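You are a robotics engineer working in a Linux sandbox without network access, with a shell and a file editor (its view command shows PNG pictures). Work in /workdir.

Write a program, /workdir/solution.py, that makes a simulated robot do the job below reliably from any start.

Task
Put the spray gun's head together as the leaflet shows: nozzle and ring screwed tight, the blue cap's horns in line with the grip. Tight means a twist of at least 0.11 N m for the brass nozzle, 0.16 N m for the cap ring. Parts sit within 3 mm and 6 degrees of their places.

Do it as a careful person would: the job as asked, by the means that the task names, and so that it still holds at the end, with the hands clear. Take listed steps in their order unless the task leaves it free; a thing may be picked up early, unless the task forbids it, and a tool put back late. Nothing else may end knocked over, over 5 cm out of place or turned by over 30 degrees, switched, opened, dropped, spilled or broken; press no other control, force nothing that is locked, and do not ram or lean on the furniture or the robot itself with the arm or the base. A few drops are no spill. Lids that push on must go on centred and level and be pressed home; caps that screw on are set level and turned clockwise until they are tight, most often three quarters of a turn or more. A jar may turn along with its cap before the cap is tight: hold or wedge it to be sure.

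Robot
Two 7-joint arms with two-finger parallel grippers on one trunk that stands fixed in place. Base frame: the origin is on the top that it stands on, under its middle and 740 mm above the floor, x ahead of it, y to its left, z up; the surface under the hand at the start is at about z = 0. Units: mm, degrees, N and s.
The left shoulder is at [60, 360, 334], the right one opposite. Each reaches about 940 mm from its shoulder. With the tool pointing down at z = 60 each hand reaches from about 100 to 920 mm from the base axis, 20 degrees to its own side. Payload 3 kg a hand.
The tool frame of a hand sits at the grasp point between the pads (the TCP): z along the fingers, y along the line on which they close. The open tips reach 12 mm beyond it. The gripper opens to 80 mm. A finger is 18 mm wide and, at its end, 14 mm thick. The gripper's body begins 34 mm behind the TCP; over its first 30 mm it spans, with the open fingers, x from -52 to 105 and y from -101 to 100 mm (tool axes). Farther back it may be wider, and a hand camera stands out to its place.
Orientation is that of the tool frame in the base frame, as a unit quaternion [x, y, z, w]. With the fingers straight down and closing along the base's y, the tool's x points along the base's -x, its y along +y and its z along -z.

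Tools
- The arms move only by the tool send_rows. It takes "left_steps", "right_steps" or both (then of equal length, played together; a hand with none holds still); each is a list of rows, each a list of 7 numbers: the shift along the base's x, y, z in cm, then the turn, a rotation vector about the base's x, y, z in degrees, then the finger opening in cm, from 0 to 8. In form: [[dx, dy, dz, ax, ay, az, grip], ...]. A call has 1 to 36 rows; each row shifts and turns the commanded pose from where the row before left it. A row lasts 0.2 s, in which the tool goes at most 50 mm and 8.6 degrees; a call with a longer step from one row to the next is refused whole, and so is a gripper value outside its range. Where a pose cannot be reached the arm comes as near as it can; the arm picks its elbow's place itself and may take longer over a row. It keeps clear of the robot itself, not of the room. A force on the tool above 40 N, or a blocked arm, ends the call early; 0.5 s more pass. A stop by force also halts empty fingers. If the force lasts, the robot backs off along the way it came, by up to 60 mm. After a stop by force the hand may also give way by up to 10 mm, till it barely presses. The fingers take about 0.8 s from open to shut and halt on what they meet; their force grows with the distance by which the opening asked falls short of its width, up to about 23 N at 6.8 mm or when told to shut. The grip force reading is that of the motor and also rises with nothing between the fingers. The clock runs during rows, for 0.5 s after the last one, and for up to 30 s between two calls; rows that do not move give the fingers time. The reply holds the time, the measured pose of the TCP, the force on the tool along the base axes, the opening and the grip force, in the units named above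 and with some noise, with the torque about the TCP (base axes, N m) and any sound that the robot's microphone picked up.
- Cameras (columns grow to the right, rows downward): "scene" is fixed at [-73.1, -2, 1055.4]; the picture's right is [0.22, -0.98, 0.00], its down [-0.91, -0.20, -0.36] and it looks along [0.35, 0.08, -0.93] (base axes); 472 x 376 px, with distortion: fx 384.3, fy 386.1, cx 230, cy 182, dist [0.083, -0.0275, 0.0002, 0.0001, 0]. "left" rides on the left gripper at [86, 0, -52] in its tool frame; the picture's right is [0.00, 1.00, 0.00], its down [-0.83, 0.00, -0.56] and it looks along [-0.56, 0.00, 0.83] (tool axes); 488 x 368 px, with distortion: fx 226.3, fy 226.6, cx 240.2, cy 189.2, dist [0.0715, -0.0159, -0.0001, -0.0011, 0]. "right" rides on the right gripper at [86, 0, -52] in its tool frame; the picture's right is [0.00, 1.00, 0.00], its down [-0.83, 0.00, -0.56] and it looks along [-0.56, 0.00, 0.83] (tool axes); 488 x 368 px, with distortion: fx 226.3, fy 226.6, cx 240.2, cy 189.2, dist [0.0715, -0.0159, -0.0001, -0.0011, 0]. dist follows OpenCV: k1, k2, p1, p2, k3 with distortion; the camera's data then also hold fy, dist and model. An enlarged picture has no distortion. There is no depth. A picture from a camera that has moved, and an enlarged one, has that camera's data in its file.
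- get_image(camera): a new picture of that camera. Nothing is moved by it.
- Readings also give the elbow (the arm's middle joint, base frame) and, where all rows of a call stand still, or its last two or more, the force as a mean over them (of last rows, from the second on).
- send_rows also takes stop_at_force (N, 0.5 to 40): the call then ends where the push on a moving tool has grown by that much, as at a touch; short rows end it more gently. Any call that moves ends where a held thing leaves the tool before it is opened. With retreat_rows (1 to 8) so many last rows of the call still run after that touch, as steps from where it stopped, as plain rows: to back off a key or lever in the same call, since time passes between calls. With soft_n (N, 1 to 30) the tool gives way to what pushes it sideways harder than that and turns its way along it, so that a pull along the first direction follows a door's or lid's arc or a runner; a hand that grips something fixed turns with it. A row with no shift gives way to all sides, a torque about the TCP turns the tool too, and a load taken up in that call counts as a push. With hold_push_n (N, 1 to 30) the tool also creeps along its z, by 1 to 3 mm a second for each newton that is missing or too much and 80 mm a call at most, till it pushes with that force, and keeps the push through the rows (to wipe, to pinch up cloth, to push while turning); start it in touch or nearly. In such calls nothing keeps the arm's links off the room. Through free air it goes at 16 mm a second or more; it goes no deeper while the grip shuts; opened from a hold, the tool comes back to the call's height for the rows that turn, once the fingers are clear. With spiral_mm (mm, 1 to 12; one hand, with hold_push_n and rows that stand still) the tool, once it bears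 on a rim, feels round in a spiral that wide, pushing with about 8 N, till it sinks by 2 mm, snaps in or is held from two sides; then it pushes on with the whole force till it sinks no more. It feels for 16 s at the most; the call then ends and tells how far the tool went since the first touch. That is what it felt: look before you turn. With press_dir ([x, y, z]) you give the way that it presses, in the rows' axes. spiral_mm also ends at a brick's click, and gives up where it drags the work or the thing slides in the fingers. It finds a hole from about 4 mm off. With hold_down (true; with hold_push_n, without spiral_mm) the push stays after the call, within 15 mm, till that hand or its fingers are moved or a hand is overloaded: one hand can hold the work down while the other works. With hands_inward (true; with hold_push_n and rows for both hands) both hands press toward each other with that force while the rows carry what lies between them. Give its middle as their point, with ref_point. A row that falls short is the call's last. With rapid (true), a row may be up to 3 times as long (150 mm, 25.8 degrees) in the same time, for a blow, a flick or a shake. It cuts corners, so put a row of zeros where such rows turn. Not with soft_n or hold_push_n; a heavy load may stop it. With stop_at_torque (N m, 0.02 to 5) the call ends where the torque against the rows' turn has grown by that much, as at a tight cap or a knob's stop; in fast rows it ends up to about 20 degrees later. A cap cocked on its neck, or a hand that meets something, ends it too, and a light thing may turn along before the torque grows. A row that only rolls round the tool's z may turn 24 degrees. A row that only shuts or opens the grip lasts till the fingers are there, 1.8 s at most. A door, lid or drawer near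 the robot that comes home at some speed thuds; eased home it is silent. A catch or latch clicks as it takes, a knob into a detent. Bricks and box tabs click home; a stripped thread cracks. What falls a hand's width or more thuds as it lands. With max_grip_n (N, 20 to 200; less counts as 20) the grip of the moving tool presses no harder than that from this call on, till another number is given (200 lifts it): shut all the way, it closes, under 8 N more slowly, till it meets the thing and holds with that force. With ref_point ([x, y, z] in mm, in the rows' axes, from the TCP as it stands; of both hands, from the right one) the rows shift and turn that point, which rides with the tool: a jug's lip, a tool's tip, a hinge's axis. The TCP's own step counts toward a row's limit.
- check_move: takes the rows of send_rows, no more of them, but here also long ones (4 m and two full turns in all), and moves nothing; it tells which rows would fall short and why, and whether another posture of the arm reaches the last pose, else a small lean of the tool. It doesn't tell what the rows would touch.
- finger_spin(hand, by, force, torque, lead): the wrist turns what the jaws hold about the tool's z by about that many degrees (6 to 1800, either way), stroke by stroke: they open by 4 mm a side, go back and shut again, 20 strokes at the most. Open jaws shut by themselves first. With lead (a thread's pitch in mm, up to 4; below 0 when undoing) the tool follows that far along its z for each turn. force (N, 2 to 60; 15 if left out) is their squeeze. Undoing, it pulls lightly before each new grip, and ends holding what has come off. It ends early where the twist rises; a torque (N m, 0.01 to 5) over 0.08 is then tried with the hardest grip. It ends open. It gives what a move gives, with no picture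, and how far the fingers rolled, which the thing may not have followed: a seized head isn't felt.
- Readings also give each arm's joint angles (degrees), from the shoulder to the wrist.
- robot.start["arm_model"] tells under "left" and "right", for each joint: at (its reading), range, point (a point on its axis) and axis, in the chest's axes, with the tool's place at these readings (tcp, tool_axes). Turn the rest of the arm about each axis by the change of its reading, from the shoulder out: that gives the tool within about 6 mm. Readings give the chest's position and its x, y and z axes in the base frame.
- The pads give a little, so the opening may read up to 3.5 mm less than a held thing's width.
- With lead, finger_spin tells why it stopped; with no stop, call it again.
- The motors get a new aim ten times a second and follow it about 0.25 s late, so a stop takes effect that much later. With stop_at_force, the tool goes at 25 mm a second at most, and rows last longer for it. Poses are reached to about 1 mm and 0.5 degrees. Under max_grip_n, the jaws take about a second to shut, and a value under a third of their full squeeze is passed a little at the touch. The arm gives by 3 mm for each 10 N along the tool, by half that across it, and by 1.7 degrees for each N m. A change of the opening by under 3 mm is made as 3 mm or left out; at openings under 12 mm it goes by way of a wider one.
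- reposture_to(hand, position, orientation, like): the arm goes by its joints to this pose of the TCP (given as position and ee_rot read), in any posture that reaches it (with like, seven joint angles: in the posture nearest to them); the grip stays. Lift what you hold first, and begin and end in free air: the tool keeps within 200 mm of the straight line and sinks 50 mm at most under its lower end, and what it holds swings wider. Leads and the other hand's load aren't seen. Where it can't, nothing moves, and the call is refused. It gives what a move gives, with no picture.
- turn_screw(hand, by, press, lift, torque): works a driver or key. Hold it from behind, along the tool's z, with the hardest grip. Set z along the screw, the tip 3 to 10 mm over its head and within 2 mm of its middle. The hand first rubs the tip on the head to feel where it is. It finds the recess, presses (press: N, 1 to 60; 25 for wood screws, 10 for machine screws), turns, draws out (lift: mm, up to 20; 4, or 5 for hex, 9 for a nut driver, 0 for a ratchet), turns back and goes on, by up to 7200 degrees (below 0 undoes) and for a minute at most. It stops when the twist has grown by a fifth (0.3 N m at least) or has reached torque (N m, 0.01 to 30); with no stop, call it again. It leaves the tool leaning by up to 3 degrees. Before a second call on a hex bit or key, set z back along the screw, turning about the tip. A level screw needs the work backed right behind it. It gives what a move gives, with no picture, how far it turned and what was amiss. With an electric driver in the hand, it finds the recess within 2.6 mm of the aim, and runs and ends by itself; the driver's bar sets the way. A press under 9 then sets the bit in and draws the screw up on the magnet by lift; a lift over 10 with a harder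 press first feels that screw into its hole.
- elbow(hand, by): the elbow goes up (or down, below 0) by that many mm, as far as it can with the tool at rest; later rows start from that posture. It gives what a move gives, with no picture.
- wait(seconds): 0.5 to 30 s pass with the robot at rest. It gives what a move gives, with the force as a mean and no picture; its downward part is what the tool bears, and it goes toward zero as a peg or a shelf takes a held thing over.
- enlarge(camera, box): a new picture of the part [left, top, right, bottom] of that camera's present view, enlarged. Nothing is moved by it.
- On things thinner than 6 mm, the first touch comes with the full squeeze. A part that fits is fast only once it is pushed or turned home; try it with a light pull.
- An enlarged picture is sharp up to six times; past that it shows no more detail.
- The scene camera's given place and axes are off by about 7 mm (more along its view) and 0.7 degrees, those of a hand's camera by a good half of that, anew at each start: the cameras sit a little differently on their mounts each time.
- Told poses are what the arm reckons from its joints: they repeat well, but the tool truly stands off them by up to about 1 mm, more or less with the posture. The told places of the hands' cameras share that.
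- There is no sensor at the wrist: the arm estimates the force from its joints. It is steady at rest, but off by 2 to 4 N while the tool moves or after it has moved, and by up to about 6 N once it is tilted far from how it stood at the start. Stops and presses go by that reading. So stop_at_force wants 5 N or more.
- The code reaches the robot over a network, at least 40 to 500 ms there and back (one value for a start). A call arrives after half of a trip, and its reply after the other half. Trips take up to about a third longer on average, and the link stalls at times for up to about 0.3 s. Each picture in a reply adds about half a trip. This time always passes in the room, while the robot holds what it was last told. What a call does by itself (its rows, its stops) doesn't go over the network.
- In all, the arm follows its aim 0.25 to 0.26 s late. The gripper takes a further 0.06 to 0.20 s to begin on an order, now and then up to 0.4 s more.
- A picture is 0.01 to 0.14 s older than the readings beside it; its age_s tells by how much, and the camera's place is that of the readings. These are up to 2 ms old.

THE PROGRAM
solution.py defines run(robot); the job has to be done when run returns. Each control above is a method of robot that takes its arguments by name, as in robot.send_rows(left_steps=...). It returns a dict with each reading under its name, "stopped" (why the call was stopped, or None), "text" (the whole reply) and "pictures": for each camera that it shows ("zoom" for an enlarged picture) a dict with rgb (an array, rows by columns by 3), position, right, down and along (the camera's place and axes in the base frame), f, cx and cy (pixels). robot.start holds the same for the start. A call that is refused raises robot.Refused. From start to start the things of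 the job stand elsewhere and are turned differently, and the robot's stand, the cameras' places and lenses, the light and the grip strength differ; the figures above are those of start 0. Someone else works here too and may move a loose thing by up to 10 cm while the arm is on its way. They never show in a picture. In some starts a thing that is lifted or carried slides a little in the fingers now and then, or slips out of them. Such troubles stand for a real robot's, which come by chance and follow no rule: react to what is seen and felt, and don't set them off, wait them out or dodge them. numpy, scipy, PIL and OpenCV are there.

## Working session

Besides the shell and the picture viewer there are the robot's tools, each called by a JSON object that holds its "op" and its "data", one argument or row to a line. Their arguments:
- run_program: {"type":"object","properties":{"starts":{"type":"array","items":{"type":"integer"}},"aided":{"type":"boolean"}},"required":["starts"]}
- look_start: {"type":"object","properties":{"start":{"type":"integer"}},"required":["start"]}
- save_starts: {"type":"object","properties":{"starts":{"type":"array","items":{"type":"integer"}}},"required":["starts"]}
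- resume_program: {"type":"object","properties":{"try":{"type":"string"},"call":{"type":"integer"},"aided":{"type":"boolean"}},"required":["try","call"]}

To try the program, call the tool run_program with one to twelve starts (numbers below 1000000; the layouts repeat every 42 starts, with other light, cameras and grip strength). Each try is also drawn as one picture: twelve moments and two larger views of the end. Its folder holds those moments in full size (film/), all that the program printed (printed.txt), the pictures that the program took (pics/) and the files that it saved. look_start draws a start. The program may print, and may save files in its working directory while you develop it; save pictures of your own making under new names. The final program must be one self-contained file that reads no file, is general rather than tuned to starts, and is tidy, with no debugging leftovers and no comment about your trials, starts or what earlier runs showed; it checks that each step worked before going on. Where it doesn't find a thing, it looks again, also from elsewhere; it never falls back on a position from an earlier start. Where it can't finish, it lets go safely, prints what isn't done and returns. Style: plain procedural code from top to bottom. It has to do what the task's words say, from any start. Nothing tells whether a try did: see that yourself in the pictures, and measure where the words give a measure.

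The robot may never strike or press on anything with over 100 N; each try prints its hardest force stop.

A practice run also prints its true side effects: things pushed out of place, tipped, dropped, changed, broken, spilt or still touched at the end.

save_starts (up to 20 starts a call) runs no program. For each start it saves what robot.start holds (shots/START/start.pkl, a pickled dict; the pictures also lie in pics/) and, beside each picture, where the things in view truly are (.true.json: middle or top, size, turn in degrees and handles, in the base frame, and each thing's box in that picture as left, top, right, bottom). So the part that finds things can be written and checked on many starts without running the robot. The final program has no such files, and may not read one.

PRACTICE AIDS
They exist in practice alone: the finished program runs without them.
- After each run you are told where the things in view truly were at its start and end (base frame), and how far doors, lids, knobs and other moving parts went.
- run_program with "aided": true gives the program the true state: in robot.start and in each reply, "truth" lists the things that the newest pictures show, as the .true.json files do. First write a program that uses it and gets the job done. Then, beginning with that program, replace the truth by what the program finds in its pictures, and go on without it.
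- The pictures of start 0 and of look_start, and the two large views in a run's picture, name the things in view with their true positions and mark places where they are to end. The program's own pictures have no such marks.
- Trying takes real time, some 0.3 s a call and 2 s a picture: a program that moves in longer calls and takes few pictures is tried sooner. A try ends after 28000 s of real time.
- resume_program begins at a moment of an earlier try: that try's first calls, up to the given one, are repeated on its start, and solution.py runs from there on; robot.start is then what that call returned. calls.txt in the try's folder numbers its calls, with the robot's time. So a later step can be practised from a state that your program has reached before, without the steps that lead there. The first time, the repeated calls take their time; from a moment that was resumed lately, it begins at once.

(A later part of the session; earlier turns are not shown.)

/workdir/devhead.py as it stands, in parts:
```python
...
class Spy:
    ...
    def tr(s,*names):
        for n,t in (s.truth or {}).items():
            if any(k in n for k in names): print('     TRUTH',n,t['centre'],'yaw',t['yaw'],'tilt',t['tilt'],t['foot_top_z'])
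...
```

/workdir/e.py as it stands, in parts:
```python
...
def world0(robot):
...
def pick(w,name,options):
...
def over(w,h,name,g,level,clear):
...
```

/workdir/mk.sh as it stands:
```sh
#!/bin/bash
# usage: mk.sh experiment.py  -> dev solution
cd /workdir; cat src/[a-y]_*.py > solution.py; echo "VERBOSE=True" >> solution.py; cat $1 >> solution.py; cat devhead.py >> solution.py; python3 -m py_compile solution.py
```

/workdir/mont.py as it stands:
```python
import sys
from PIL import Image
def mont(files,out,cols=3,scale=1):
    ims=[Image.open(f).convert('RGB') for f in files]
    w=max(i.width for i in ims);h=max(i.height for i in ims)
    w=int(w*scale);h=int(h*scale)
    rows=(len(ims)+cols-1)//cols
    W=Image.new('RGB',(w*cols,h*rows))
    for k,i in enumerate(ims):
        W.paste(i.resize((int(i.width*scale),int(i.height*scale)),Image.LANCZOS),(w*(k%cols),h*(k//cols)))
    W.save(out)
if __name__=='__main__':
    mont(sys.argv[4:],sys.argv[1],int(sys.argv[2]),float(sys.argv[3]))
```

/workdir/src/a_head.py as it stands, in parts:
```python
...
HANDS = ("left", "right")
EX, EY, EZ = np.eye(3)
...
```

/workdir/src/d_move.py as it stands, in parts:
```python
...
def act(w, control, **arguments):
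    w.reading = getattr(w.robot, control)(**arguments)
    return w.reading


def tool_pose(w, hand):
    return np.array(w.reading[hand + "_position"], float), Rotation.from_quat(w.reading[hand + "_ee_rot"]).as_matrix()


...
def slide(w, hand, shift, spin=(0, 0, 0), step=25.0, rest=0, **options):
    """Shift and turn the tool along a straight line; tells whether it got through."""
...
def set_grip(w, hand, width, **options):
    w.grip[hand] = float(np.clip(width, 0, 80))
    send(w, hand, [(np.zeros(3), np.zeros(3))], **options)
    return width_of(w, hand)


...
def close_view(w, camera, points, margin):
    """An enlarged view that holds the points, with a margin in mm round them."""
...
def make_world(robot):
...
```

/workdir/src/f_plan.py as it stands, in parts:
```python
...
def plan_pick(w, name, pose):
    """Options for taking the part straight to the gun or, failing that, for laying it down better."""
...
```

```bash
cd /workdir; python3 mont.py pics/m.png 4 .8 $(ls runs/013*/pics/*zoom.png | tail -4); tail -2 runs/013*/calls.txt; head -12 runs/013*/printed.txt | cut -c1-200
cat > e5.py <<'EOF'
def job(robot):
    w=world0(robot); del w.parts['seal']
    w.parts['nozzle']=(np.array([280,-119,9.]),np.eye(3))
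    slide(w,'left',EZ*60)
    h,g=pick(w,'nozzle',plan_pick(w,'nozzle',w.parts['nozzle']))
    p,H=over(w,h,'nozzle',g,0,5)
    slide(w,h,(H[0]-p[0])*[1,1,0]-EZ*10)
    for i in range(12):
        ok=slide(w,h,-EZ*2,step=2,stop_at_force=10,rest=2); robot.tr('brass')
        if not ok or w.reading[h+'_contact_force'][2]>6: break
    robot.tag='nozzle_on'; close_view(w,h,w.gun[0]+EZ*15,30)
EOF
cat am.py ex0.py e5.py > e.py; ./mk.sh e.py
```

```text
54 87.5 s send_rows
55 87.7 s enlarge
  [1] 44.8 wait r {'seconds': 1} p[260.0, 94.7, 205.5] F[-0.8, -0.2, -0.9] T[0.2, -0.05, -0.08] w32.3/0.0 q[62, 1, 4, 139, 0, 38, -8]  
  [4] 50.5 repost r  p[478.3, -110.1, 302.7] F[-0.3, 1.5, 0.1] T[-0.25, 0.04, -0.25] w32.3/0.1 q[27, -9, 4, 134, 0, 54, -19] dq1  
  [5] 52.4 repost r  p[510.1, -395.9, 400.1] F[-0.4, 1.4, -0.6] T[-0.17, 0.09, 0.02] w32.3/0.2 q[-5, -20, 1, 130, 0, 69, -29] dq1  
  [6] 55.0 repost r  p[360.5, -610.6, 490.4] F[-0.2, 1.0, 0.9] T[-0.03, 0.12, -0.03] w32.3/0.1 q[-40, -30, 0, 125, 0, 85, -40] dq0  
  [7] 58.4 repost l  p[413.5, 693.2, 385.5] F[1.2, 0.7, 0.3] T[-0.04, 0.16, -0.08] w80.2/0.0 q[-56, -20, 10, 136, 11, 51, -14] dq1  
  [8] 60.6 repost l  p[574.9, 258.2, 410.1] F[3.1, 2.8, 1.1] T[-0.14, 0.41, -0.14] w80.2/0.1 q[-12, -20, 20, 136, 23, 38, 12] dq0  
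  [9] 63.5 repost l  p[493.6, 5.9, 253.1] F[2.5, 1.6, 1.3] T[-0.02, 0.44, -0.05] w80.2/0.0 q[26, 2, 12, 135, 6, 27, 28] dq6  
  [10] 65.5 repost l  p[253.4, -145.1, 74.7] F[3.7, 0.3, 0.0] T[0.21, 0.36, -0.14] w80.2/0.1 q[75, 24, -6, 133, -10, 16, 44] dq1  
grip left [ 259.8 -149.7   25.3] [ 0.1 -0.1 -1. ] [-6.7  0.   7.8] [ 1.   0.  -0.2] 18.95444617777373
  [11] 66.8 send_r l  p[253.5, -145.1, 74.8] F[4.0, 0.0, 0.4] T[0.21, 0.32, -0.06] w33.4/0.1 q[75, 24, -6, 133, -10, 16, 44]  
  [12] 67.6 send_r l  p[253.5, -145.1, 74.8] F[4.0, -0.1, 0.3] T[0.23, 0.32, -0.05] w33.4/0.0 q[75, 24, -6, 133, -10, 16, 44]  
  [13] 70.3 send_r l {'stop_at_force': 12} p[260.1, -149.8, 25.2] F[2.2, -0.9, 2.0] T[0.06, 0.21, 0.06] w33.4/0.0 q[74, 32, -6, 130, -10, 11, 44]  
```

View /workdir/pics/m.png

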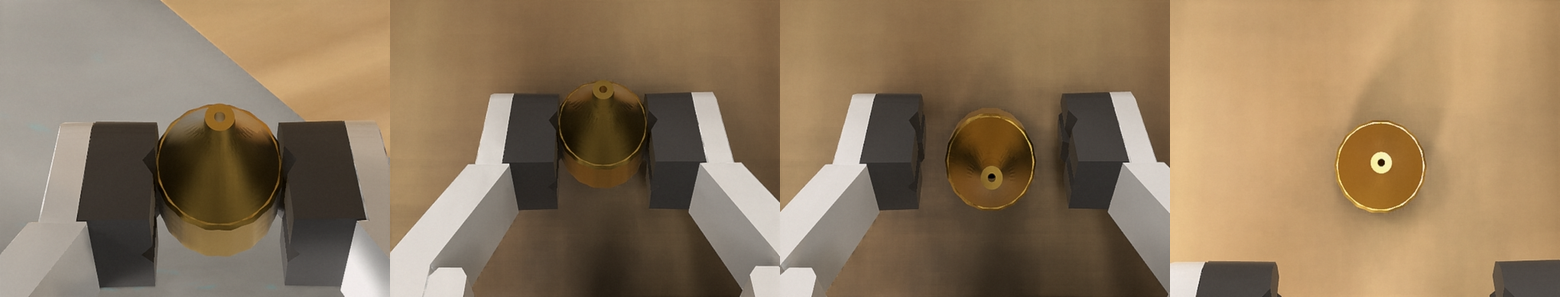

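{"op": "resume_program", "data": {
  "try": "013_start0",
  "call": 54,
  "aided": true
}}

```text
start 0: the program ran to its end; ended at 130 s after 29 calls; force stops 0; side effects: gun nozzle is still touched; picture: runs/014_start0/film.png
truly, at the start (base frame, mm): nozzle seal middle [126.0, 202.0, 5.0], turned 111.0 degrees; air baffle middle [347.0, 354.0, 14.0], turned -132.0 degrees; air cap middle [349.0, -98.0, 27.0], turned -94.0 degrees; brass nozzle middle [257.0, -148.0, 18.0], turned -125.0 degrees; cap ring middle [121.0, -20.0, 11.0], turned 41.0 degrees; spray gun leaflet middle [537.0, 7.0, 133.0], turned -94.0 degrees
truly, at the end (base frame, mm): nozzle seal middle [260.0, 95.0, 153.0], turned 96.0 degrees; air baffle middle [347.0, 354.0, 14.0], turned -132.0 degrees; air cap middle [349.0, -98.0, 27.0], turned -94.0 degrees; brass nozzle middle [260.0, 95.0, 173.0], turned 146.0 degrees; cap ring middle [121.0, -20.0, 11.0], turned 41.0 degrees; spray gun middle [260.0, 113.0, 92.0], turned -90.0 degrees; spray gun work board middle [280.0, 100.0, 5.0], turned -90.0 degrees; spray gun leaflet middle [537.0, 7.0, 133.0], turned -94.0 degrees
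 q[25, 18, 9, 161, -57, 3, -14]  
     TRUTH brass nozzle [280.0, -118.0, 21.0] yaw 175.0 tilt 0 [9.0, 33.0]
  [15] 112.7 send_r r  p[279.4, -119.2, 72.6] F[-1.0, 0.3, -2.4] T[0.08, -0.13, -0.14] w18.2/22.9 q[-2, 4, 45, 168, -17, 10, -45]  
inhand nozzle [-0.6  0.4 13. ] axis [  4.1  -0.1 -99.9] guess [ 0.   0.  13.8] [   0.    0. -100.] 0.7918319001241462
  [17] 115.0 repost r  p[323.7, -6.0, 174.7] F[0.8, 0.4, 0.0] T[-0.03, 0.01, -0.15] w18.2/23.0 q[27, -2, 27, 147, -8, 37, -27] dq4  
  [18] 116.7 repost r  p[260.3, 95.3, 340.3] F[-0.6, -0.2, -0.5] T[-0.08, -0.03, 0.07] w18.2/22.8 q[62, -8, 4, 126, 0, 64, -9] dq2  
  [19] 118.0 repost r  p[259.8, 95.8, 230.9] F[-0.6, 1.1, 0.7] T[-0.09, 0.04, -0.16] w18.2/23.1 q[61, 0, 5, 134, -1, 48, -8] dq3  
yaw 75
  [20] 119.6 send_r r  p[260.3, 94.6, 194.1] F[-1.7, 2.7, 0.9] T[-0.39, -0.13, 0.21] w18.2/23.1 q[61, 4, 5, 136, -1, 43, -8]  
part [260.3  95.4 180.4] [  0.1   1.1 100. ] 0.6761004549776165 head [259.8  95.  148.9] 0.6279462009661554
  [22] 120.7 send_r r  p[260.1, 93.4, 183.1] F[-0.4, 0.7, 0.3] T[0.15, -0.04, -0.04] w18.2/23.0 q[61, 5, 5, 136, -1, 41, -8]  
  [23] 122.2 send_r r {'stop_at_force': 10} p[259.9, 93.5, 182.1] F[0.4, 1.2, 1.7] T[0.05, -0.02, -0.01] w18.2/23.1 q[61, 5, 5, 136, -1, 41, -8]  
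     TRUTH brass nozzle [260.0, 94.0, 181.0] yaw 146.0 tilt 2 [168.0, 193.0]
  [24] 123.6 send_r r {'stop_at_force': 10} p[259.9, 93.5, 179.9] F[0.3, 1.2, 0.7] T[0.04, 0.15, -0.02] w18.2/22.8 q[61, 6, 5, 136, -2, 40, -8]  
     TRUTH brass nozzle [260.0, 94.0, 178.0] yaw 146.0 tilt 2 [166.0, 191.0]
  [25] 125.1 send_r r {'stop_at_force': 10} p[260.0, 93.7, 177.4] F[0.2, 1.1, 0.9] T[-0.08, 0.01, 0.09] w18.2/23.1 q[61, 6, 5, 136, -2, 40, -7]  
     TRUTH brass nozzle [260.0, 94.0, 176.0] yaw 146.0 tilt 2 [163.0, 188.0]
  [26] 126.5 send_r r {'stop_at_force': 10} p[260.0, 94.4, 176.0] F[0.3, 2.2, 0.9] T[-0.06, -0.11, 0.15] w18.2/22.7 q[61, 6, 5, 136, -2, 40, -7]  
     TRUTH brass nozzle [260.0, 95.0, 174.0] yaw 146.0 tilt 2 [162.0, 187.0]
  [27] 128.0 send_r r {'stop_at_force': 10} p[260.1, 94.4, 174.8] F[-1.5, -0.4, 5.5] T[-0.12, -0.15, 0.12] w18.2/22.8 q[61, 6, 5, 136, -2, 40, -7]  
     TRUTH brass nozzle [260.0, 95.0, 173.0] yaw 146.0 tilt 0 [161.0, 185.0]
  [28] 129.4 send_r r {'stop_at_force': 10} p[260.1, 94.4, 174.8] F[-2.4, 1.1, 8.3] T[-0.13, -0.07, 0.13] w18.2/22.6 q[61, 6, 5, 136, -2, 40, -8]  
     TRUTH brass nozzle [260.0, 95.0, 173.0] yaw 146.0 tilt 0 [161.0, 185.0]
calls 29 pics 5 real 38 cpu 2
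```

```bash
cd /workdir; cat runs/014*/printed.txt | cut -c1-200;  python3 mont.py pics/m.png 3 1 $(ls runs/014*/pics/*zoom.png | tail -3); tail -2 runs/014*/calls.txt
```

```text
  [1] 87.8 wait r {'seconds': 1} p[360.1, -610.7, 490.4] F[-0.7, 1.4, 0.6] T[-0.04, 0.0, -0.03] w32.3/0.1 q[-40, -30, 0, 125, 0, 85, -40]  
  [4] 90.7 send_r l  p[280.7, -147.3, 131.2] F[0.6, 0.4, -1.2] T[-0.07, 0.05, -0.29] w30.8/0.0 q[31, 67, 63, 79, -53, 118, 10]  
  [5] 93.3 repost l  p[281.0, -147.1, 259.8] F[-0.5, 2.4, 1.5] T[-0.33, -0.11, -0.45] w30.8/0.1 q[30, 59, 70, 74, -49, 130, 8] dq2  
  [6] 96.2 repost l  p[525.8, 208.5, 349.1] F[0.7, 1.8, 0.7] T[-0.18, -0.01, -0.11] w30.8/0.1 q[-3, 15, 33, 99, -24, 107, -16] dq2  
  [7] 98.5 repost l  p[359.2, 610.7, 490.3] F[4.1, 0.9, 0.1] T[-0.09, 0.33, -0.01] w30.8/0.1 q[-40, -30, 0, 125, 0, 85, -40] dq0  
  [8] 101.6 repost r  p[462.0, -99.4, 458.8] F[0.3, 1.8, -1.9] T[-0.18, -0.08, 0.11] w32.3/0.0 q[-1, -19, 38, 118, -14, 78, -62] dq3  
  [9] 104.0 repost r  p[433.3, -91.1, 225.6] F[-1.2, -0.1, 0.9] T[0.03, -0.04, 0.05] w32.3/0.2 q[1, -7, 38, 143, -15, 44, -54] dq3  
  [10] 105.6 repost r  p[279.9, -119.5, 72.6] F[0.3, -0.1, 0.4] T[0.05, 0.13, 0.09] w32.3/0.0 q[-1, 4, 44, 168, -17, 9, -45] dq1  
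grip right [ 280.  -119.    22.8] [ 0.  0. -1.] [ 0.   0.  13.8] [ 0.  0. -1.] 7.4858181715391785
  [11] 106.5 send_r r  p[280.2, -119.3, 72.4] F[0.0, -0.1, 0.3] T[0.05, 0.11, 0.09] w32.3/0.0 q[-1, 4, 44, 168, -17, 10, -46]  
  [12] 107.3 send_r r  p[280.1, -118.7, 73.1] F[0.3, 1.5, 0.7] T[-0.12, -0.05, -0.01] w32.3/0.0 q[-2, 4, 44, 168, -16, 10, -46]  
  [13] 110.0 send_r r {'stop_at_force': 12} p[279.9, -118.4, 22.4] F[-0.5, 0.9, 1.5] T[-0.17, -0.17, -0.02] w32.3/0.1 q[25, 18, 9, 161, -57, 3, -14]  
  [14] 111.3 send_r r  p[280.0, -118.5, 22.5] F[-0.3, 0.8, 1.7] T[-0.16, -0.19, -0.02] w18.2/23.1 q[25, 18, 9, 161, -57, 3, -14]  
     TRUTH brass nozzle [280.0, -118.0, 21.0] yaw 175.0 tilt 0 [9.0, 33.0]
  [15] 112.7 send_r r  p[279.4, -119.2, 72.6] F[-1.0, 0.3, -2.4] T[0.08, -0.13, -0.14] w18.2/22.9 q[-2, 4, 45, 168, -17, 10, -45]  
inhand nozzle [-0.6  0.4 13. ] axis [  4.1  -0.1 -99.9] guess [ 0.   0.  13.8] [   0.    0. -100.] 0.7918319001241462
  [17] 115.0 repost r  p[323.7, -6.0, 174.7] F[0.8, 0.4, 0.0] T[-0.03, 0.01, -0.15] w18.2/23.0 q[27, -2, 27, 147, -8, 37, -27] dq4  
  [18] 116.7 repost r  p[260.3, 95.3, 340.3] F[-0.6, -0.2, -0.5] T[-0.08, -0.03, 0.07] w18.2/22.8 q[62, -8, 4, 126, 0, 64, -9] dq2  
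  [19] 118.0 repost r  p[259.8, 95.8, 230.9] F[-0.6, 1.1, 0.7] T[-0.09, 0.04, -0.16] w18.2/23.1 q[61, 0, 5, 134, -1, 48, -8] dq3  
yaw 75
  [20] 119.6 send_r r  p[260.3, 94.6, 194.1] F[-1.7, 2.7, 0.9] T[-0.39, -0.13, 0.21] w18.2/23.1 q[61, 4, 5, 136, -1, 43, -8]  
part [260.3  95.4 180.4] [  0.1   1.1 100. ] 0.6761004549776165 head [259.8  95.  148.9] 0.6279462009661554
  [22] 120.7 send_r r  p[260.1, 93.4, 183.1] F[-0.4, 0.7, 0.3] T[0.15, -0.04, -0.04] w18.2/23.0 q[61, 5, 5, 136, -1, 41, -8]  
  [23] 122.2 send_r r {'stop_at_force': 10} p[259.9, 93.5, 182.1] F[0.4, 1.2, 1.7] T[0.05, -0.02, -0.01] w18.2/23.1 q[61, 5, 5, 136, -1, 41, -8]  
     TRUTH brass nozzle [260.0, 94.0, 181.0] yaw 146.0 tilt 2 [168.0, 193.0]
  [24] 123.6 send_r r {'stop_at_force': 10} p[259.9, 93.5, 179.9] F[0.3, 1.2, 0.7] T[0.04, 0.15, -0.02] w18.2/22.8 q[61, 6, 5, 136, -2, 40, -8]  
     TRUTH brass nozzle [260.0, 94.0, 178.0] yaw 146.0 tilt 2 [166.0, 191.0]
  [25] 125.1 send_r r {'stop_at_force': 10} p[260.0, 93.7, 177.4] F[0.2, 1.1, 0.9] T[-0.08, 0.01, 0.09] w18.2/23.1 q[61, 6, 5, 136, -2, 40, -7]  
     TRUTH brass nozzle [260.0, 94.0, 176.0] yaw 146.0 tilt 2 [163.0, 188.0]
  [26] 126.5 send_r r {'stop_at_force': 10} p[260.0, 94.4, 176.0] F[0.3, 2.2, 0.9] T[-0.06, -0.11, 0.15] w18.2/22.7 q[61, 6, 5, 136, -2, 40, -7]  
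     TRUTH brass nozzle [260.0, 95.0, 174.0] yaw 146.0 tilt 2 [162.0, 187.0]
  [27] 128.0 send_r r {'stop_at_force': 10} p[260.1, 94.4, 174.8] F[-1.5, -0.4, 5.5] T[-0.12, -0.15, 0.12] w18.2/22.8 q[61, 6, 5, 136, -2, 40, -7]  
     TRUTH brass nozzle [260.0, 95.0, 173.0] yaw 146.0 tilt 0 [161.0, 185.0]
  [28] 129.4 send_r r {'stop_at_force': 10} p[260.1, 94.4, 174.8] F[-2.4, 1.1, 8.3] T[-0.13, -0.07, 0.13] w18.2/22.6 q[61, 6, 5, 136, -2, 40, -8]  
     TRUTH brass nozzle [260.0, 95.0, 173.0] yaw 146.0 tilt 0 [161.0, 185.0]
calls 29 pics 5 real 38 cpu 2
82 129.4 s send_rows
83 129.6 s enlarge
```

View /workdir/pics/m.png

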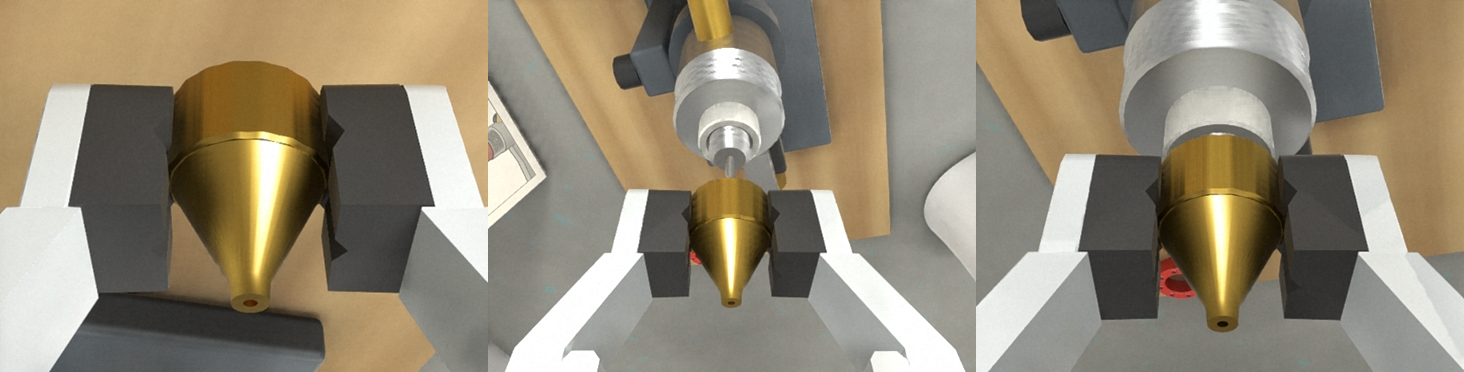

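```bash
cd /workdir; cat > e6.py <<'EOF'
def job(robot):
    w=world0(robot); h='right'
    for i in range(8):
        r=act(w,'finger_spin',hand=h,by=120,force=15,torque=0.14,lead=2.0); robot.tr('brass','seal'); print(r['text'].split('\n')[-3:], [k for k in r if not k.startswith(('left','right'))])
        robot.tag='nozzle_spin'; close_view(w,h,w.gun[0]+EZ*15,25)
        if r['stopped']: break
EOF
cat am.py ex0.py e6.py > e.py; ./mk.sh e.py
```

```text
(no output)
```

{"op": "resume_program", "data": {
  "try": "014_start0",
  "call": 82,
  "aided": true
}}

```text
start 0: the program ran to its end; ended at 257 s after 19 calls; force stops 0; side effects: none; picture: runs/015_start0/film.png
truly, at the start (base frame, mm): nozzle seal middle [126.0, 202.0, 5.0], turned 111.0 degrees; air baffle middle [347.0, 354.0, 14.0], turned -132.0 degrees; air cap middle [349.0, -98.0, 27.0], turned -94.0 degrees; brass nozzle middle [257.0, -148.0, 18.0], turned -125.0 degrees; cap ring middle [121.0, -20.0, 11.0], turned 41.0 degrees; spray gun leaflet middle [537.0, 7.0, 133.0], turned -94.0 degrees
truly, at the end (base frame, mm): nozzle seal middle [260.0, 95.0, 154.0], turned 96.0 degrees; air baffle middle [347.0, 354.0, 14.0], turned -132.0 degrees; brass nozzle middle [260.0, 95.0, 170.0], turned -45.0 degrees; cap ring middle [121.0, -20.0, 11.0], turned 41.0 degrees; spray gun middle [260.0, 113.0, 93.0], turned -90.0 degrees; spray gun work board middle [280.0, 100.0, 5.0], turned -90.0 degrees; spray gun leaflet middle [537.0, 7.0, 133.0], turned -94.0 degrees
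ed: 120.0', 'strokes: 3'] ['stopped', 'text', 't', 'chest position', 'chest axes', 'fingers rolled', 'strokes', 'truth', 'pictures']
  [12] 209.8 finger r {'by': 120, 'force': 15, 'torque': 0.14, 'lead': 2.0} p[260.3, 94.6, 172.6] F[-0.5, 0.2, 0.0] T[0.11, -0.12, -0.17] w30.0/0.2 q[44, 7, 23, 136, -4, 40, -6]  ['fingers rolled: 120.0', 'strokes: 3']
     TRUTH nozzle seal [260.0, 95.0, 154.0] yaw 96.0 tilt 0 [149.0, 158.0]
     TRUTH brass nozzle [260.0, 95.0, 171.0] yaw -53.0 tilt 0 [159.0, 183.0]
['chest axes: [[1.0, 0.0, 0.0], [0.0, 1.0, 0.0], [0.0, 0.0, 1.0]]', 'fingers rolled: 120.0', 'strokes: 3'] ['stopped', 'text', 't', 'chest position', 'chest axes', 'fingers rolled', 'strokes', 'truth', 'pictures']
  [14] 225.4 finger r {'by': 120, 'force': 15, 'torque': 0.14, 'lead': 2.0} p[260.4, 95.4, 171.8] F[-1.7, 0.3, 0.1] T[0.0, -0.12, -0.12] w30.4/0.1 q[41, 7, 24, 136, -4, 39, -6]  ['fingers rolled: 120.0', 'strokes: 3']
     TRUTH nozzle seal [260.0, 95.0, 154.0] yaw 96.0 tilt 0 [149.0, 158.0]
     TRUTH brass nozzle [260.0, 95.0, 171.0] yaw -174.0 tilt 0 [159.0, 183.0]
['chest axes: [[1.0, 0.0, 0.0], [0.0, 1.0, 0.0], [0.0, 0.0, 1.0]]', 'fingers rolled: 120.0', 'strokes: 3'] ['stopped', 'text', 't', 'chest position', 'chest axes', 'fingers rolled', 'strokes', 'truth', 'pictures']
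  [16] 241.2 finger r {'by': 120, 'force': 15, 'torque': 0.14, 'lead': 2.0} p[260.2, 94.6, 171.2] F[0.3, 0.3, -0.8] T[-0.1, -0.01, 0.0] w29.6/0.1 q[40, 8, 26, 136, -5, 39, -6]  ['fingers rolled: 120.0', 'strokes: 3']
     TRUTH nozzle seal [260.0, 95.0, 154.0] yaw 96.0 tilt 0 [149.0, 158.0]
     TRUTH brass nozzle [260.0, 95.0, 171.0] yaw 65.0 tilt 0 [159.0, 183.0]
['chest axes: [[1.0, 0.0, 0.0], [0.0, 1.0, 0.0], [0.0, 0.0, 1.0]]', 'fingers rolled: 120.0', 'strokes: 3'] ['stopped', 'text', 't', 'chest position', 'chest axes', 'fingers rolled', 'strokes', 'truth', 'pictures']
  [18] 257.2 finger r {'by': 120, 'force': 15, 'torque': 0.14, 'lead': 2.0} p[260.2, 94.3, 170.7] F[0.1, 1.4, 0.0] T[0.01, 0.16, -0.06] w30.0/0.0 q[38, 8, 27, 136, -4, 39, -6]  ['fingers rolled: 120.0', 'strokes: 3']
     TRUTH nozzle seal [260.0, 95.0, 154.0] yaw 96.0 tilt 0 [149.0, 158.0]
     TRUTH brass nozzle [260.0, 95.0, 170.0] yaw -45.0 tilt 0 [158.0, 182.0]
['chest axes: [[1.0, 0.0, 0.0], [0.0, 1.0, 0.0], [0.0, 0.0, 1.0]]', 'fingers rolled: 120.0', 'strokes: 3'] ['stopped', 'text', 't', 'chest position', 'chest axes', 'fingers rolled', 'strokes', 'truth', 'pictures']
calls 19 pics 10 real 134 cpu 1
```

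```bash
cd /workdir; cat runs/015*/printed.txt | cut -c1-700
```

```text
  [1] 131.1 wait r {'seconds': 1} p[260.1, 94.4, 174.5] F[-2.2, 0.9, 8.3] T[-0.12, -0.1, 0.13] w18.2/23.1 q[61, 6, 5, 136, -2, 40, -8]  
  [4] 146.6 finger r {'by': 120, 'force': 15, 'torque': 0.14, 'lead': 2.0} p[260.2, 94.3, 173.5] F[0.3, 0.2, -0.1] T[-0.05, 0.02, -0.02] w30.0/0.0 q[56, 7, 10, 136, -2, 40, -8]  ['fingers rolled: 120.0', 'strokes: 3']
     TRUTH nozzle seal [260.0, 95.0, 154.0] yaw 96.0 tilt 0 [149.0, 158.0]
     TRUTH brass nozzle [260.0, 95.0, 173.0] yaw 27.0 tilt 0 [161.0, 185.0]
['chest axes: [[1.0, 0.0, 0.0], [0.0, 1.0, 0.0], [0.0, 0.0, 1.0]]', 'fingers rolled: 120.0', 'strokes: 3'] ['stopped', 'text', 't', 'chest position', 'chest axes', 'fingers rolled', 'strokes', 'truth', 'pictures']
  [6] 162.6 finger r {'by': 120, 'force': 15, 'torque': 0.14, 'lead': 2.0} p[260.2, 95.0, 174.5] F[-2.5, 0.8, -1.8] T[-0.07, -0.15, 0.02] w30.0/0.1 q[52, 7, 14, 136, -2, 40, -8]  ['fingers rolled: 120.0', 'strokes: 3']
     TRUTH nozzle seal [260.0, 95.0, 154.0] yaw 96.0 tilt 0 [149.0, 158.0]
     TRUTH brass nozzle [260.0, 95.0, 172.0] yaw -81.0 tilt 0 [160.0, 184.0]
['chest axes: [[1.0, 0.0, 0.0], [0.0, 1.0, 0.0], [0.0, 0.0, 1.0]]', 'fingers rolled: 120.0', 'strokes: 3'] ['stopped', 'text', 't', 'chest position', 'chest axes', 'fingers rolled', 'strokes', 'truth', 'pictures']
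  [8] 178.3 finger r {'by': 120, 'force': 15, 'torque': 0.14, 'lead': 2.0} p[260.4, 95.1, 173.8] F[0.4, 0.9, 0.6] T[-0.11, 0.09, 0.05] w30.0/0.1 q[49, 7, 18, 136, -3, 40, -7]  ['fingers rolled: 120.0', 'strokes: 3']
     TRUTH nozzle seal [260.0, 95.0, 154.0] yaw 96.0 tilt 0 [149.0, 158.0]
     TRUTH brass nozzle [260.0, 95.0, 172.0] yaw 170.0 tilt 0 [160.0, 184.0]
['chest axes: [[1.0, 0.0, 0.0], [0.0, 1.0, 0.0], [0.0, 0.0, 1.0]]', 'fingers rolled: 120.0', 'strokes: 3'] ['stopped', 'text', 't', 'chest position', 'chest axes', 'fingers rolled', 'strokes', 'truth', 'pictures']
  [10] 193.6 finger r {'by': 120, 'force': 15, 'torque': 0.14, 'lead': 2.0} p[260.6, 95.5, 173.4] F[-0.7, 0.1, 0.5] T[-0.02, -0.02, -0.01] w30.0/0.0 q[46, 7, 20, 136, -4, 40, -6]  ['fingers rolled: 120.0', 'strokes: 3']
     TRUTH nozzle seal [260.0, 95.0, 154.0] yaw 96.0 tilt 0 [149.0, 158.0]
     TRUTH brass nozzle [260.0, 95.0, 172.0] yaw 62.0 tilt 0 [160.0, 184.0]
['chest axes: [[1.0, 0.0, 0.0], [0.0, 1.0, 0.0], [0.0, 0.0, 1.0]]', 'fingers rolled: 120.0', 'strokes: 3'] ['stopped', 'text', 't', 'chest position', 'chest axes', 'fingers rolled', 'strokes', 'truth', 'pictures']
  [12] 209.8 finger r {'by': 120, 'force': 15, 'torque': 0.14, 'lead': 2.0} p[260.3, 94.6, 172.6] F[-0.5, 0.2, 0.0] T[0.11, -0.12, -0.17] w30.0/0.2 q[44, 7, 23, 136, -4, 40, -6]  ['fingers rolled: 120.0', 'strokes: 3']
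     TRUTH nozzle seal [260.0, 95.0, 154.0] yaw 96.0 tilt 0 [149.0, 158.0]
     TRUTH brass nozzle [260.0, 95.0, 171.0] yaw -53.0 tilt 0 [159.0, 183.0]
['chest axes: [[1.0, 0.0, 0.0], [0.0, 1.0, 0.0], [0.0, 0.0, 1.0]]', 'fingers rolled: 120.0', 'strokes: 3'] ['stopped', 'text', 't', 'chest position', 'chest axes', 'fingers rolled', 'strokes', 'truth', 'pictures']
  [14] 225.4 finger r {'by': 120, 'force': 15, 'torque': 0.14, 'lead': 2.0} p[260.4, 95.4, 171.8] F[-1.7, 0.3, 0.1] T[0.0, -0.12, -0.12] w30.4/0.1 q[41, 7, 24, 136, -4, 39, -6]  ['fingers rolled: 120.0', 'strokes: 3']
     TRUTH nozzle seal [260.0, 95.0, 154.0] yaw 96.0 tilt 0 [149.0, 158.0]
     TRUTH brass nozzle [260.0, 95.0, 171.0] yaw -174.0 tilt 0 [159.0, 183.0]
['chest axes: [[1.0, 0.0, 0.0], [0.0, 1.0, 0.0], [0.0, 0.0, 1.0]]', 'fingers rolled: 120.0', 'strokes: 3'] ['stopped', 'text', 't', 'chest position', 'chest axes', 'fingers rolled', 'strokes', 'truth', 'pictures']
  [16] 241.2 finger r {'by': 120, 'force': 15, 'torque': 0.14, 'lead': 2.0} p[260.2, 94.6, 171.2] F[0.3, 0.3, -0.8] T[-0.1, -0.01, 0.0] w29.6/0.1 q[40, 8, 26, 136, -5, 39, -6]  ['fingers rolled: 120.0', 'strokes: 3']
     TRUTH nozzle seal [260.0, 95.0, 154.0] yaw 96.0 tilt 0 [149.0, 158.0]
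     TRUTH brass nozzle [260.0, 95.0, 171.0] yaw 65.0 tilt 0 [159.0, 183.0]
['chest axes: [[1.0, 0.0, 0.0], [0.0, 1.0, 0.0], [0.0, 0.0, 1.0]]', 'fingers rolled: 120.0', 'strokes: 3'] ['stopped', 'text', 't', 'chest position', 'chest axes', 'fingers rolled', 'strokes', 'truth', 'pictures']
  [18] 257.2 finger r {'by': 120, 'force': 15, 'torque': 0.14, 'lead': 2.0} p[260.2, 94.3, 170.7] F[0.1, 1.4, 0.0] T[0.01, 0.16, -0.06] w30.0/0.0 q[38, 8, 27, 136, -4, 39, -6]  ['fingers rolled: 120.0', 'strokes: 3']
     TRUTH nozzle seal [260.0, 95.0, 154.0] yaw 96.0 tilt 0 [149.0, 158.0]
     TRUTH brass nozzle [260.0, 95.0, 170.0] yaw -45.0 tilt 0 [158.0, 182.0]
['chest axes: [[1.0, 0.0, 0.0], [0.0, 1.0, 0.0], [0.0, 0.0, 1.0]]', 'fingers rolled: 120.0', 'strokes: 3'] ['stopped', 'text', 't', 'chest position', 'chest axes', 'fingers rolled', 'strokes', 'truth', 'pictures']
calls 19 pics 10 real 134 cpu 1
```

```bash
cd /workdir; cat > e6.py <<'EOF'
def job(robot):
    w=world0(robot); h='right'
    for i in range(3):
        r=act(w,'finger_spin',hand=h,by=240,force=15,torque=0.14,lead=1.0); robot.tr('brass'); print(r['text'].split('\n')[-4:])
        robot.tag='nozzle_spin'; close_view(w,h,w.gun[0]+EZ*15,25)
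EOF
cat am.py ex0.py e6.py > e.py; ./mk.sh e.py; tail -2 runs/015*/calls.txt
```

```text
100 257.2 s finger_spin
101 257.4 s enlarge
```

{"op": "resume_program", "data": {
  "try": "015_start0",
  "call": 100,
  "aided": true
}}

```text
start 0: the program ran to its end; ended at 315 s after 9 calls; force stops 0; side effects: none; picture: runs/016_start0/film.png
truly, at the start (base frame, mm): nozzle seal middle [126.0, 202.0, 5.0], turned 111.0 degrees; air baffle middle [347.0, 354.0, 14.0], turned -132.0 degrees; air cap middle [349.0, -98.0, 27.0], turned -94.0 degrees; brass nozzle middle [257.0, -148.0, 18.0], turned -125.0 degrees; cap ring middle [121.0, -20.0, 11.0], turned 41.0 degrees; spray gun leaflet middle [537.0, 7.0, 133.0], turned -94.0 degrees
truly, at the end (base frame, mm): nozzle seal middle [260.0, 95.0, 153.0], turned 80.0 degrees; air baffle middle [347.0, 354.0, 14.0], turned -132.0 degrees; brass nozzle middle [260.0, 95.0, 170.0], turned 122.0 degrees; cap ring middle [121.0, -20.0, 11.0], turned 41.0 degrees; spray gun middle [260.0, 113.0, 93.0], turned -90.0 degrees; spray gun work board middle [280.0, 100.0, 5.0], turned -90.0 degrees; spray gun leaflet middle [537.0, 7.0, 133.0], turned -94.0 degrees
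  [1] 258.9 wait r {'seconds': 1} p[260.4, 94.3, 170.6] F[0.1, 1.3, 0.1] T[0.01, 0.16, -0.06] w30.0/0.0 q[38, 8, 27, 136, -4, 39, -6]  
  [4] 291.4 finger r {'by': 240, 'force': 15, 'torque': 0.14, 'lead': 1.0} p[260.3, 95.4, 170.0] F[-0.4, 1.6, -0.8] T[-0.04, 0.06, -0.15] w30.4/0.1 q[31, 8, 34, 137, -6, 38, -61] the twist at the wrist rose to the torque asked for ['fingers rolled: 173.0', 'strokes: 5', 'stopped: the twist at the wrist rose to the torque asked for']
     TRUTH brass nozzle [260.0, 95.0, 170.0] yaw 131.0 tilt 0 [158.0, 182.0]
['chest axes: [[1.0, 0.0, 0.0], [0.0, 1.0, 0.0], [0.0, 0.0, 1.0]]', 'fingers rolled: 173.0', 'strokes: 5', 'stopped: the twist at the wrist rose to the torque asked for']
  [6] 303.0 finger r {'by': 240, 'force': 15, 'torque': 0.14, 'lead': 1.0} p[260.3, 94.7, 169.8] F[0.3, 0.6, 0.1] T[-0.04, -0.06, 0.06] w29.3/0.0 q[32, 8, 34, 137, -6, 37, -56] the twist at the wrist rose to the torque asked for ['fingers rolled: 2.0', 'strokes: 2', 'stopped: the twist at the wrist rose to the torque asked for']
     TRUTH brass nozzle [260.0, 95.0, 170.0] yaw 127.0 tilt 0 [158.0, 182.0]
['chest axes: [[1.0, 0.0, 0.0], [0.0, 1.0, 0.0], [0.0, 0.0, 1.0]]', 'fingers rolled: 2.0', 'strokes: 2', 'stopped: the twist at the wrist rose to the torque asked for']
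  [8] 314.6 finger r {'by': 240, 'force': 15, 'torque': 0.14, 'lead': 1.0} p[260.4, 94.6, 169.9] F[-2.0, 1.4, 0.4] T[0.08, -0.02, -0.11] w29.3/0.0 q[32, 8, 34, 138, -6, 36, -52] the twist at the wrist rose to the torque asked for ['fingers rolled: 2.0', 'strokes: 2', 'stopped: the twist at the wrist rose to the torque asked for']
     TRUTH brass nozzle [260.0, 95.0, 170.0] yaw 122.0 tilt 0 [158.0, 182.0]
['chest axes: [[1.0, 0.0, 0.0], [0.0, 1.0, 0.0], [0.0, 0.0, 1.0]]', 'fingers rolled: 2.0', 'strokes: 2', 'stopped: the twist at the wrist rose to the torque asked for']
calls 9 pics 5 real 75 cpu 1
```

```bash
cd /workdir; cat > e6.py <<'EOF'
def job(robot):
    w=world0(robot); h='right'
    for tq in (0.2,0.2,0.28,0.36,0.5,0.8):
        r=act(w,'finger_spin',hand=h,by=60,force=15,torque=tq,lead=1.0); robot.tr('brass','seal','spray gun')
EOF
cat am.py ex0.py e6.py > e.py; ./mk.sh e.py; tail -2 runs/016*/calls.txt
```

```text
108 314.6 s finger_spin
109 314.7 s enlarge
```

{"op": "resume_program", "data": {
  "try": "016_start0",
  "call": 108,
  "aided": true
}}

```text
start 0: the program ran to its end; ended at 384 s after 9 calls; force stops 0; side effects: none; picture: runs/017_start0/film.png
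truly, at the start (base frame, mm): nozzle seal middle [126.0, 202.0, 5.0], turned 111.0 degrees; air baffle middle [347.0, 354.0, 14.0], turned -132.0 degrees; air cap middle [349.0, -98.0, 27.0], turned -94.0 degrees; brass nozzle middle [257.0, -148.0, 18.0], turned -125.0 degrees; cap ring middle [121.0, -20.0, 11.0], turned 41.0 degrees; spray gun leaflet middle [537.0, 7.0, 133.0], turned -94.0 degrees
truly, at the end (base frame, mm): nozzle seal middle [260.0, 95.0, 153.0], turned 80.0 degrees; air baffle middle [347.0, 354.0, 14.0], turned -132.0 degrees; air cap middle [349.0, -98.0, 27.0], turned -94.0 degrees; brass nozzle middle [260.0, 95.0, 170.0], turned 119.0 degrees; cap ring middle [121.0, -20.0, 11.0], turned 41.0 degrees; spray gun middle [260.0, 113.0, 93.0], turned -90.0 degrees; spray gun work board middle [280.0, 100.0, 5.0], turned -90.0 degrees; spray gun leaflet middle [537.0, 7.0, 133.0], turned -94.0 degrees
  TRUTH spray gun leaflet [537.0, 7.0, 133.0] yaw -94.0 tilt 0 [0.0, 265.0]
  [6] 344.7 finger r {'by': 60, 'force': 15, 'torque': 0.28, 'lead': 1.0} p[259.4, 94.7, 170.7] F[-0.7, 0.8, 0.1] T[-0.07, -0.08, -0.02] w29.6/0.0 q[41, 7, 25, 138, -4, 36, 65]  ['fingers rolled: 60.0', 'strokes: 2']
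     TRUTH nozzle seal [260.0, 95.0, 153.0] yaw 80.0 tilt 0 [149.0, 158.0]
     TRUTH brass nozzle [260.0, 95.0, 170.0] yaw 119.0 tilt 0 [158.0, 182.0]
     TRUTH spray gun [260.0, 113.0, 93.0] yaw -90.0 tilt 0 [9.0, 176.0]
     TRUTH spray gun work board [280.0, 100.0, 5.0] yaw -90.0 tilt 0 [0.0, 9.0]
     TRUTH spray gun leaflet [537.0, 7.0, 133.0] yaw -94.0 tilt 0 [0.0, 265.0]
  [7] 358.1 finger r {'by': 60, 'force': 15, 'torque': 0.36, 'lead': 1.0} p[259.0, 94.8, 170.4] F[-0.6, -0.4, 1.0] T[0.1, -0.16, -0.02] w29.6/0.1 q[41, 7, 25, 138, -4, 36, 64]  ['fingers rolled: 60.0', 'strokes: 2']
     TRUTH nozzle seal [260.0, 95.0, 153.0] yaw 80.0 tilt 0 [149.0, 158.0]
     TRUTH brass nozzle [260.0, 95.0, 170.0] yaw 119.0 tilt 0 [158.0, 182.0]
     TRUTH spray gun [260.0, 113.0, 93.0] yaw -90.0 tilt 0 [9.0, 176.0]
     TRUTH spray gun work board [280.0, 100.0, 5.0] yaw -90.0 tilt 0 [0.0, 9.0]
     TRUTH spray gun leaflet [537.0, 7.0, 133.0] yaw -94.0 tilt 0 [0.0, 265.0]
  [8] 371.1 finger r {'by': 60, 'force': 15, 'torque': 0.5, 'lead': 1.0} p[258.9, 94.3, 170.4] F[-1.5, 0.8, 0.3] T[0.08, -0.14, 0.0] w29.6/0.1 q[40, 7, 26, 138, -4, 36, 63]  ['fingers rolled: 60.0', 'strokes: 2']
     TRUTH nozzle seal [260.0, 95.0, 153.0] yaw 80.0 tilt 0 [149.0, 158.0]
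     TRUTH brass nozzle [260.0, 95.0, 170.0] yaw 119.0 tilt 0 [158.0, 182.0]
     TRUTH spray gun [260.0, 113.0, 93.0] yaw -90.0 tilt 0 [9.0, 176.0]
     TRUTH spray gun work board [280.0, 100.0, 5.0] yaw -90.0 tilt 0 [0.0, 9.0]
     TRUTH spray gun leaflet [537.0, 7.0, 133.0] yaw -94.0 tilt 0 [0.0, 265.0]
  [9] 384.4 finger r {'by': 60, 'force': 15, 'torque': 0.8, 'lead': 1.0} p[258.4, 93.3, 170.9] F[-1.2, 2.0, -0.2] T[-0.25, -0.19, -0.21] w29.6/0.1 q[40, 7, 26, 138, -3, 36, 61]  ['fingers rolled: 60.0', 'strokes: 2']
     TRUTH nozzle seal [260.0, 95.0, 153.0] yaw 80.0 tilt 0 [149.0, 158.0]
     TRUTH brass nozzle [260.0, 95.0, 170.0] yaw 119.0 tilt 0 [158.0, 182.0]
     TRUTH spray gun [260.0, 113.0, 93.0] yaw -90.0 tilt 0 [9.0, 176.0]
     TRUTH spray gun work board [280.0, 100.0, 5.0] yaw -90.0 tilt 0 [0.0, 9.0]
     TRUTH spray gun leaflet [537.0, 7.0, 133.0] yaw -94.0 tilt 0 [0.0, 265.0]
calls 9 pics 2 real 67 cpu 0
```

```bash
cd /workdir; grep -v 'board\|leaflet' runs/017*/printed.txt | cut -c1-400
```

```text
  [1] 316.2 wait r {'seconds': 1} p[260.7, 94.5, 170.0] F[-1.9, 1.4, 0.4] T[0.08, -0.01, -0.11] w29.3/0.0 q[32, 8, 34, 138, -6, 36, -52]  
  [4] 324.3 finger r {'by': 60, 'force': 15, 'torque': 0.2, 'lead': 1.0} p[260.3, 94.0, 170.9] F[-0.4, -0.1, 0.1] T[0.16, 0.09, -0.14] w30.0/0.1 q[37, 7, 29, 138, -4, 37, 6]  ['fingers rolled: 60.0', 'strokes: 1']
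     TRUTH nozzle seal [260.0, 95.0, 153.0] yaw 80.0 tilt 0 [149.0, 158.0]
     TRUTH brass nozzle [260.0, 95.0, 170.0] yaw 119.0 tilt 0 [158.0, 182.0]
     TRUTH spray gun [260.0, 113.0, 93.0] yaw -90.0 tilt 0 [9.0, 176.0]
  [5] 331.4 finger r {'by': 60, 'force': 15, 'torque': 0.2, 'lead': 1.0} p[259.7, 94.7, 170.8] F[-0.2, 1.3, -0.7] T[-0.05, 0.1, -0.07] w30.8/0.1 q[42, 7, 24, 138, -4, 37, 66]  ['fingers rolled: 60.0', 'strokes: 1']
     TRUTH nozzle seal [260.0, 95.0, 153.0] yaw 80.0 tilt 0 [149.0, 158.0]
     TRUTH brass nozzle [260.0, 95.0, 170.0] yaw 119.0 tilt 0 [158.0, 182.0]
     TRUTH spray gun [260.0, 113.0, 93.0] yaw -90.0 tilt 0 [9.0, 176.0]
  [6] 344.7 finger r {'by': 60, 'force': 15, 'torque': 0.28, 'lead': 1.0} p[259.4, 94.7, 170.7] F[-0.7, 0.8, 0.1] T[-0.07, -0.08, -0.02] w29.6/0.0 q[41, 7, 25, 138, -4, 36, 65]  ['fingers rolled: 60.0', 'strokes: 2']
     TRUTH nozzle seal [260.0, 95.0, 153.0] yaw 80.0 tilt 0 [149.0, 158.0]
     TRUTH brass nozzle [260.0, 95.0, 170.0] yaw 119.0 tilt 0 [158.0, 182.0]
     TRUTH spray gun [260.0, 113.0, 93.0] yaw -90.0 tilt 0 [9.0, 176.0]
  [7] 358.1 finger r {'by': 60, 'force': 15, 'torque': 0.36, 'lead': 1.0} p[259.0, 94.8, 170.4] F[-0.6, -0.4, 1.0] T[0.1, -0.16, -0.02] w29.6/0.1 q[41, 7, 25, 138, -4, 36, 64]  ['fingers rolled: 60.0', 'strokes: 2']
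     TRUTH nozzle seal [260.0, 95.0, 153.0] yaw 80.0 tilt 0 [149.0, 158.0]
     TRUTH brass nozzle [260.0, 95.0, 170.0] yaw 119.0 tilt 0 [158.0, 182.0]
     TRUTH spray gun [260.0, 113.0, 93.0] yaw -90.0 tilt 0 [9.0, 176.0]
  [8] 371.1 finger r {'by': 60, 'force': 15, 'torque': 0.5, 'lead': 1.0} p[258.9, 94.3, 170.4] F[-1.5, 0.8, 0.3] T[0.08, -0.14, 0.0] w29.6/0.1 q[40, 7, 26, 138, -4, 36, 63]  ['fingers rolled: 60.0', 'strokes: 2']
     TRUTH nozzle seal [260.0, 95.0, 153.0] yaw 80.0 tilt 0 [149.0, 158.0]
     TRUTH brass nozzle [260.0, 95.0, 170.0] yaw 119.0 tilt 0 [158.0, 182.0]
     TRUTH spray gun [260.0, 113.0, 93.0] yaw -90.0 tilt 0 [9.0, 176.0]
  [9] 384.4 finger r {'by': 60, 'force': 15, 'torque': 0.8, 'lead': 1.0} p[258.4, 93.3, 170.9] F[-1.2, 2.0, -0.2] T[-0.25, -0.19, -0.21] w29.6/0.1 q[40, 7, 26, 138, -3, 36, 61]  ['fingers rolled: 60.0', 'strokes: 2']
     TRUTH nozzle seal [260.0, 95.0, 153.0] yaw 80.0 tilt 0 [149.0, 158.0]
     TRUTH brass nozzle [260.0, 95.0, 170.0] yaw 119.0 tilt 0 [158.0, 182.0]
     TRUTH spray gun [260.0, 113.0, 93.0] yaw -90.0 tilt 0 [9.0, 176.0]
calls 9 pics 2 real 67 cpu 0
```

```bash
cd /workdir; cat > e7.py <<'EOF'
def job(robot):
    w=make_world(robot); robot.w=w
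    for h in HANDS:
        for side in (1,-1):
            robot.tag='pad'; t=tool_pose(w,h); close_view(w,h,t[0]+t[1]@[0,side*47,0],27)
    for h in HANDS:
        set_grip(w,h,0); robot.tag='shut'; close_view(w,h,tool_pose(w,h)[0],24)
EOF
./mk.sh e7.py
```

```text
(no output)
```

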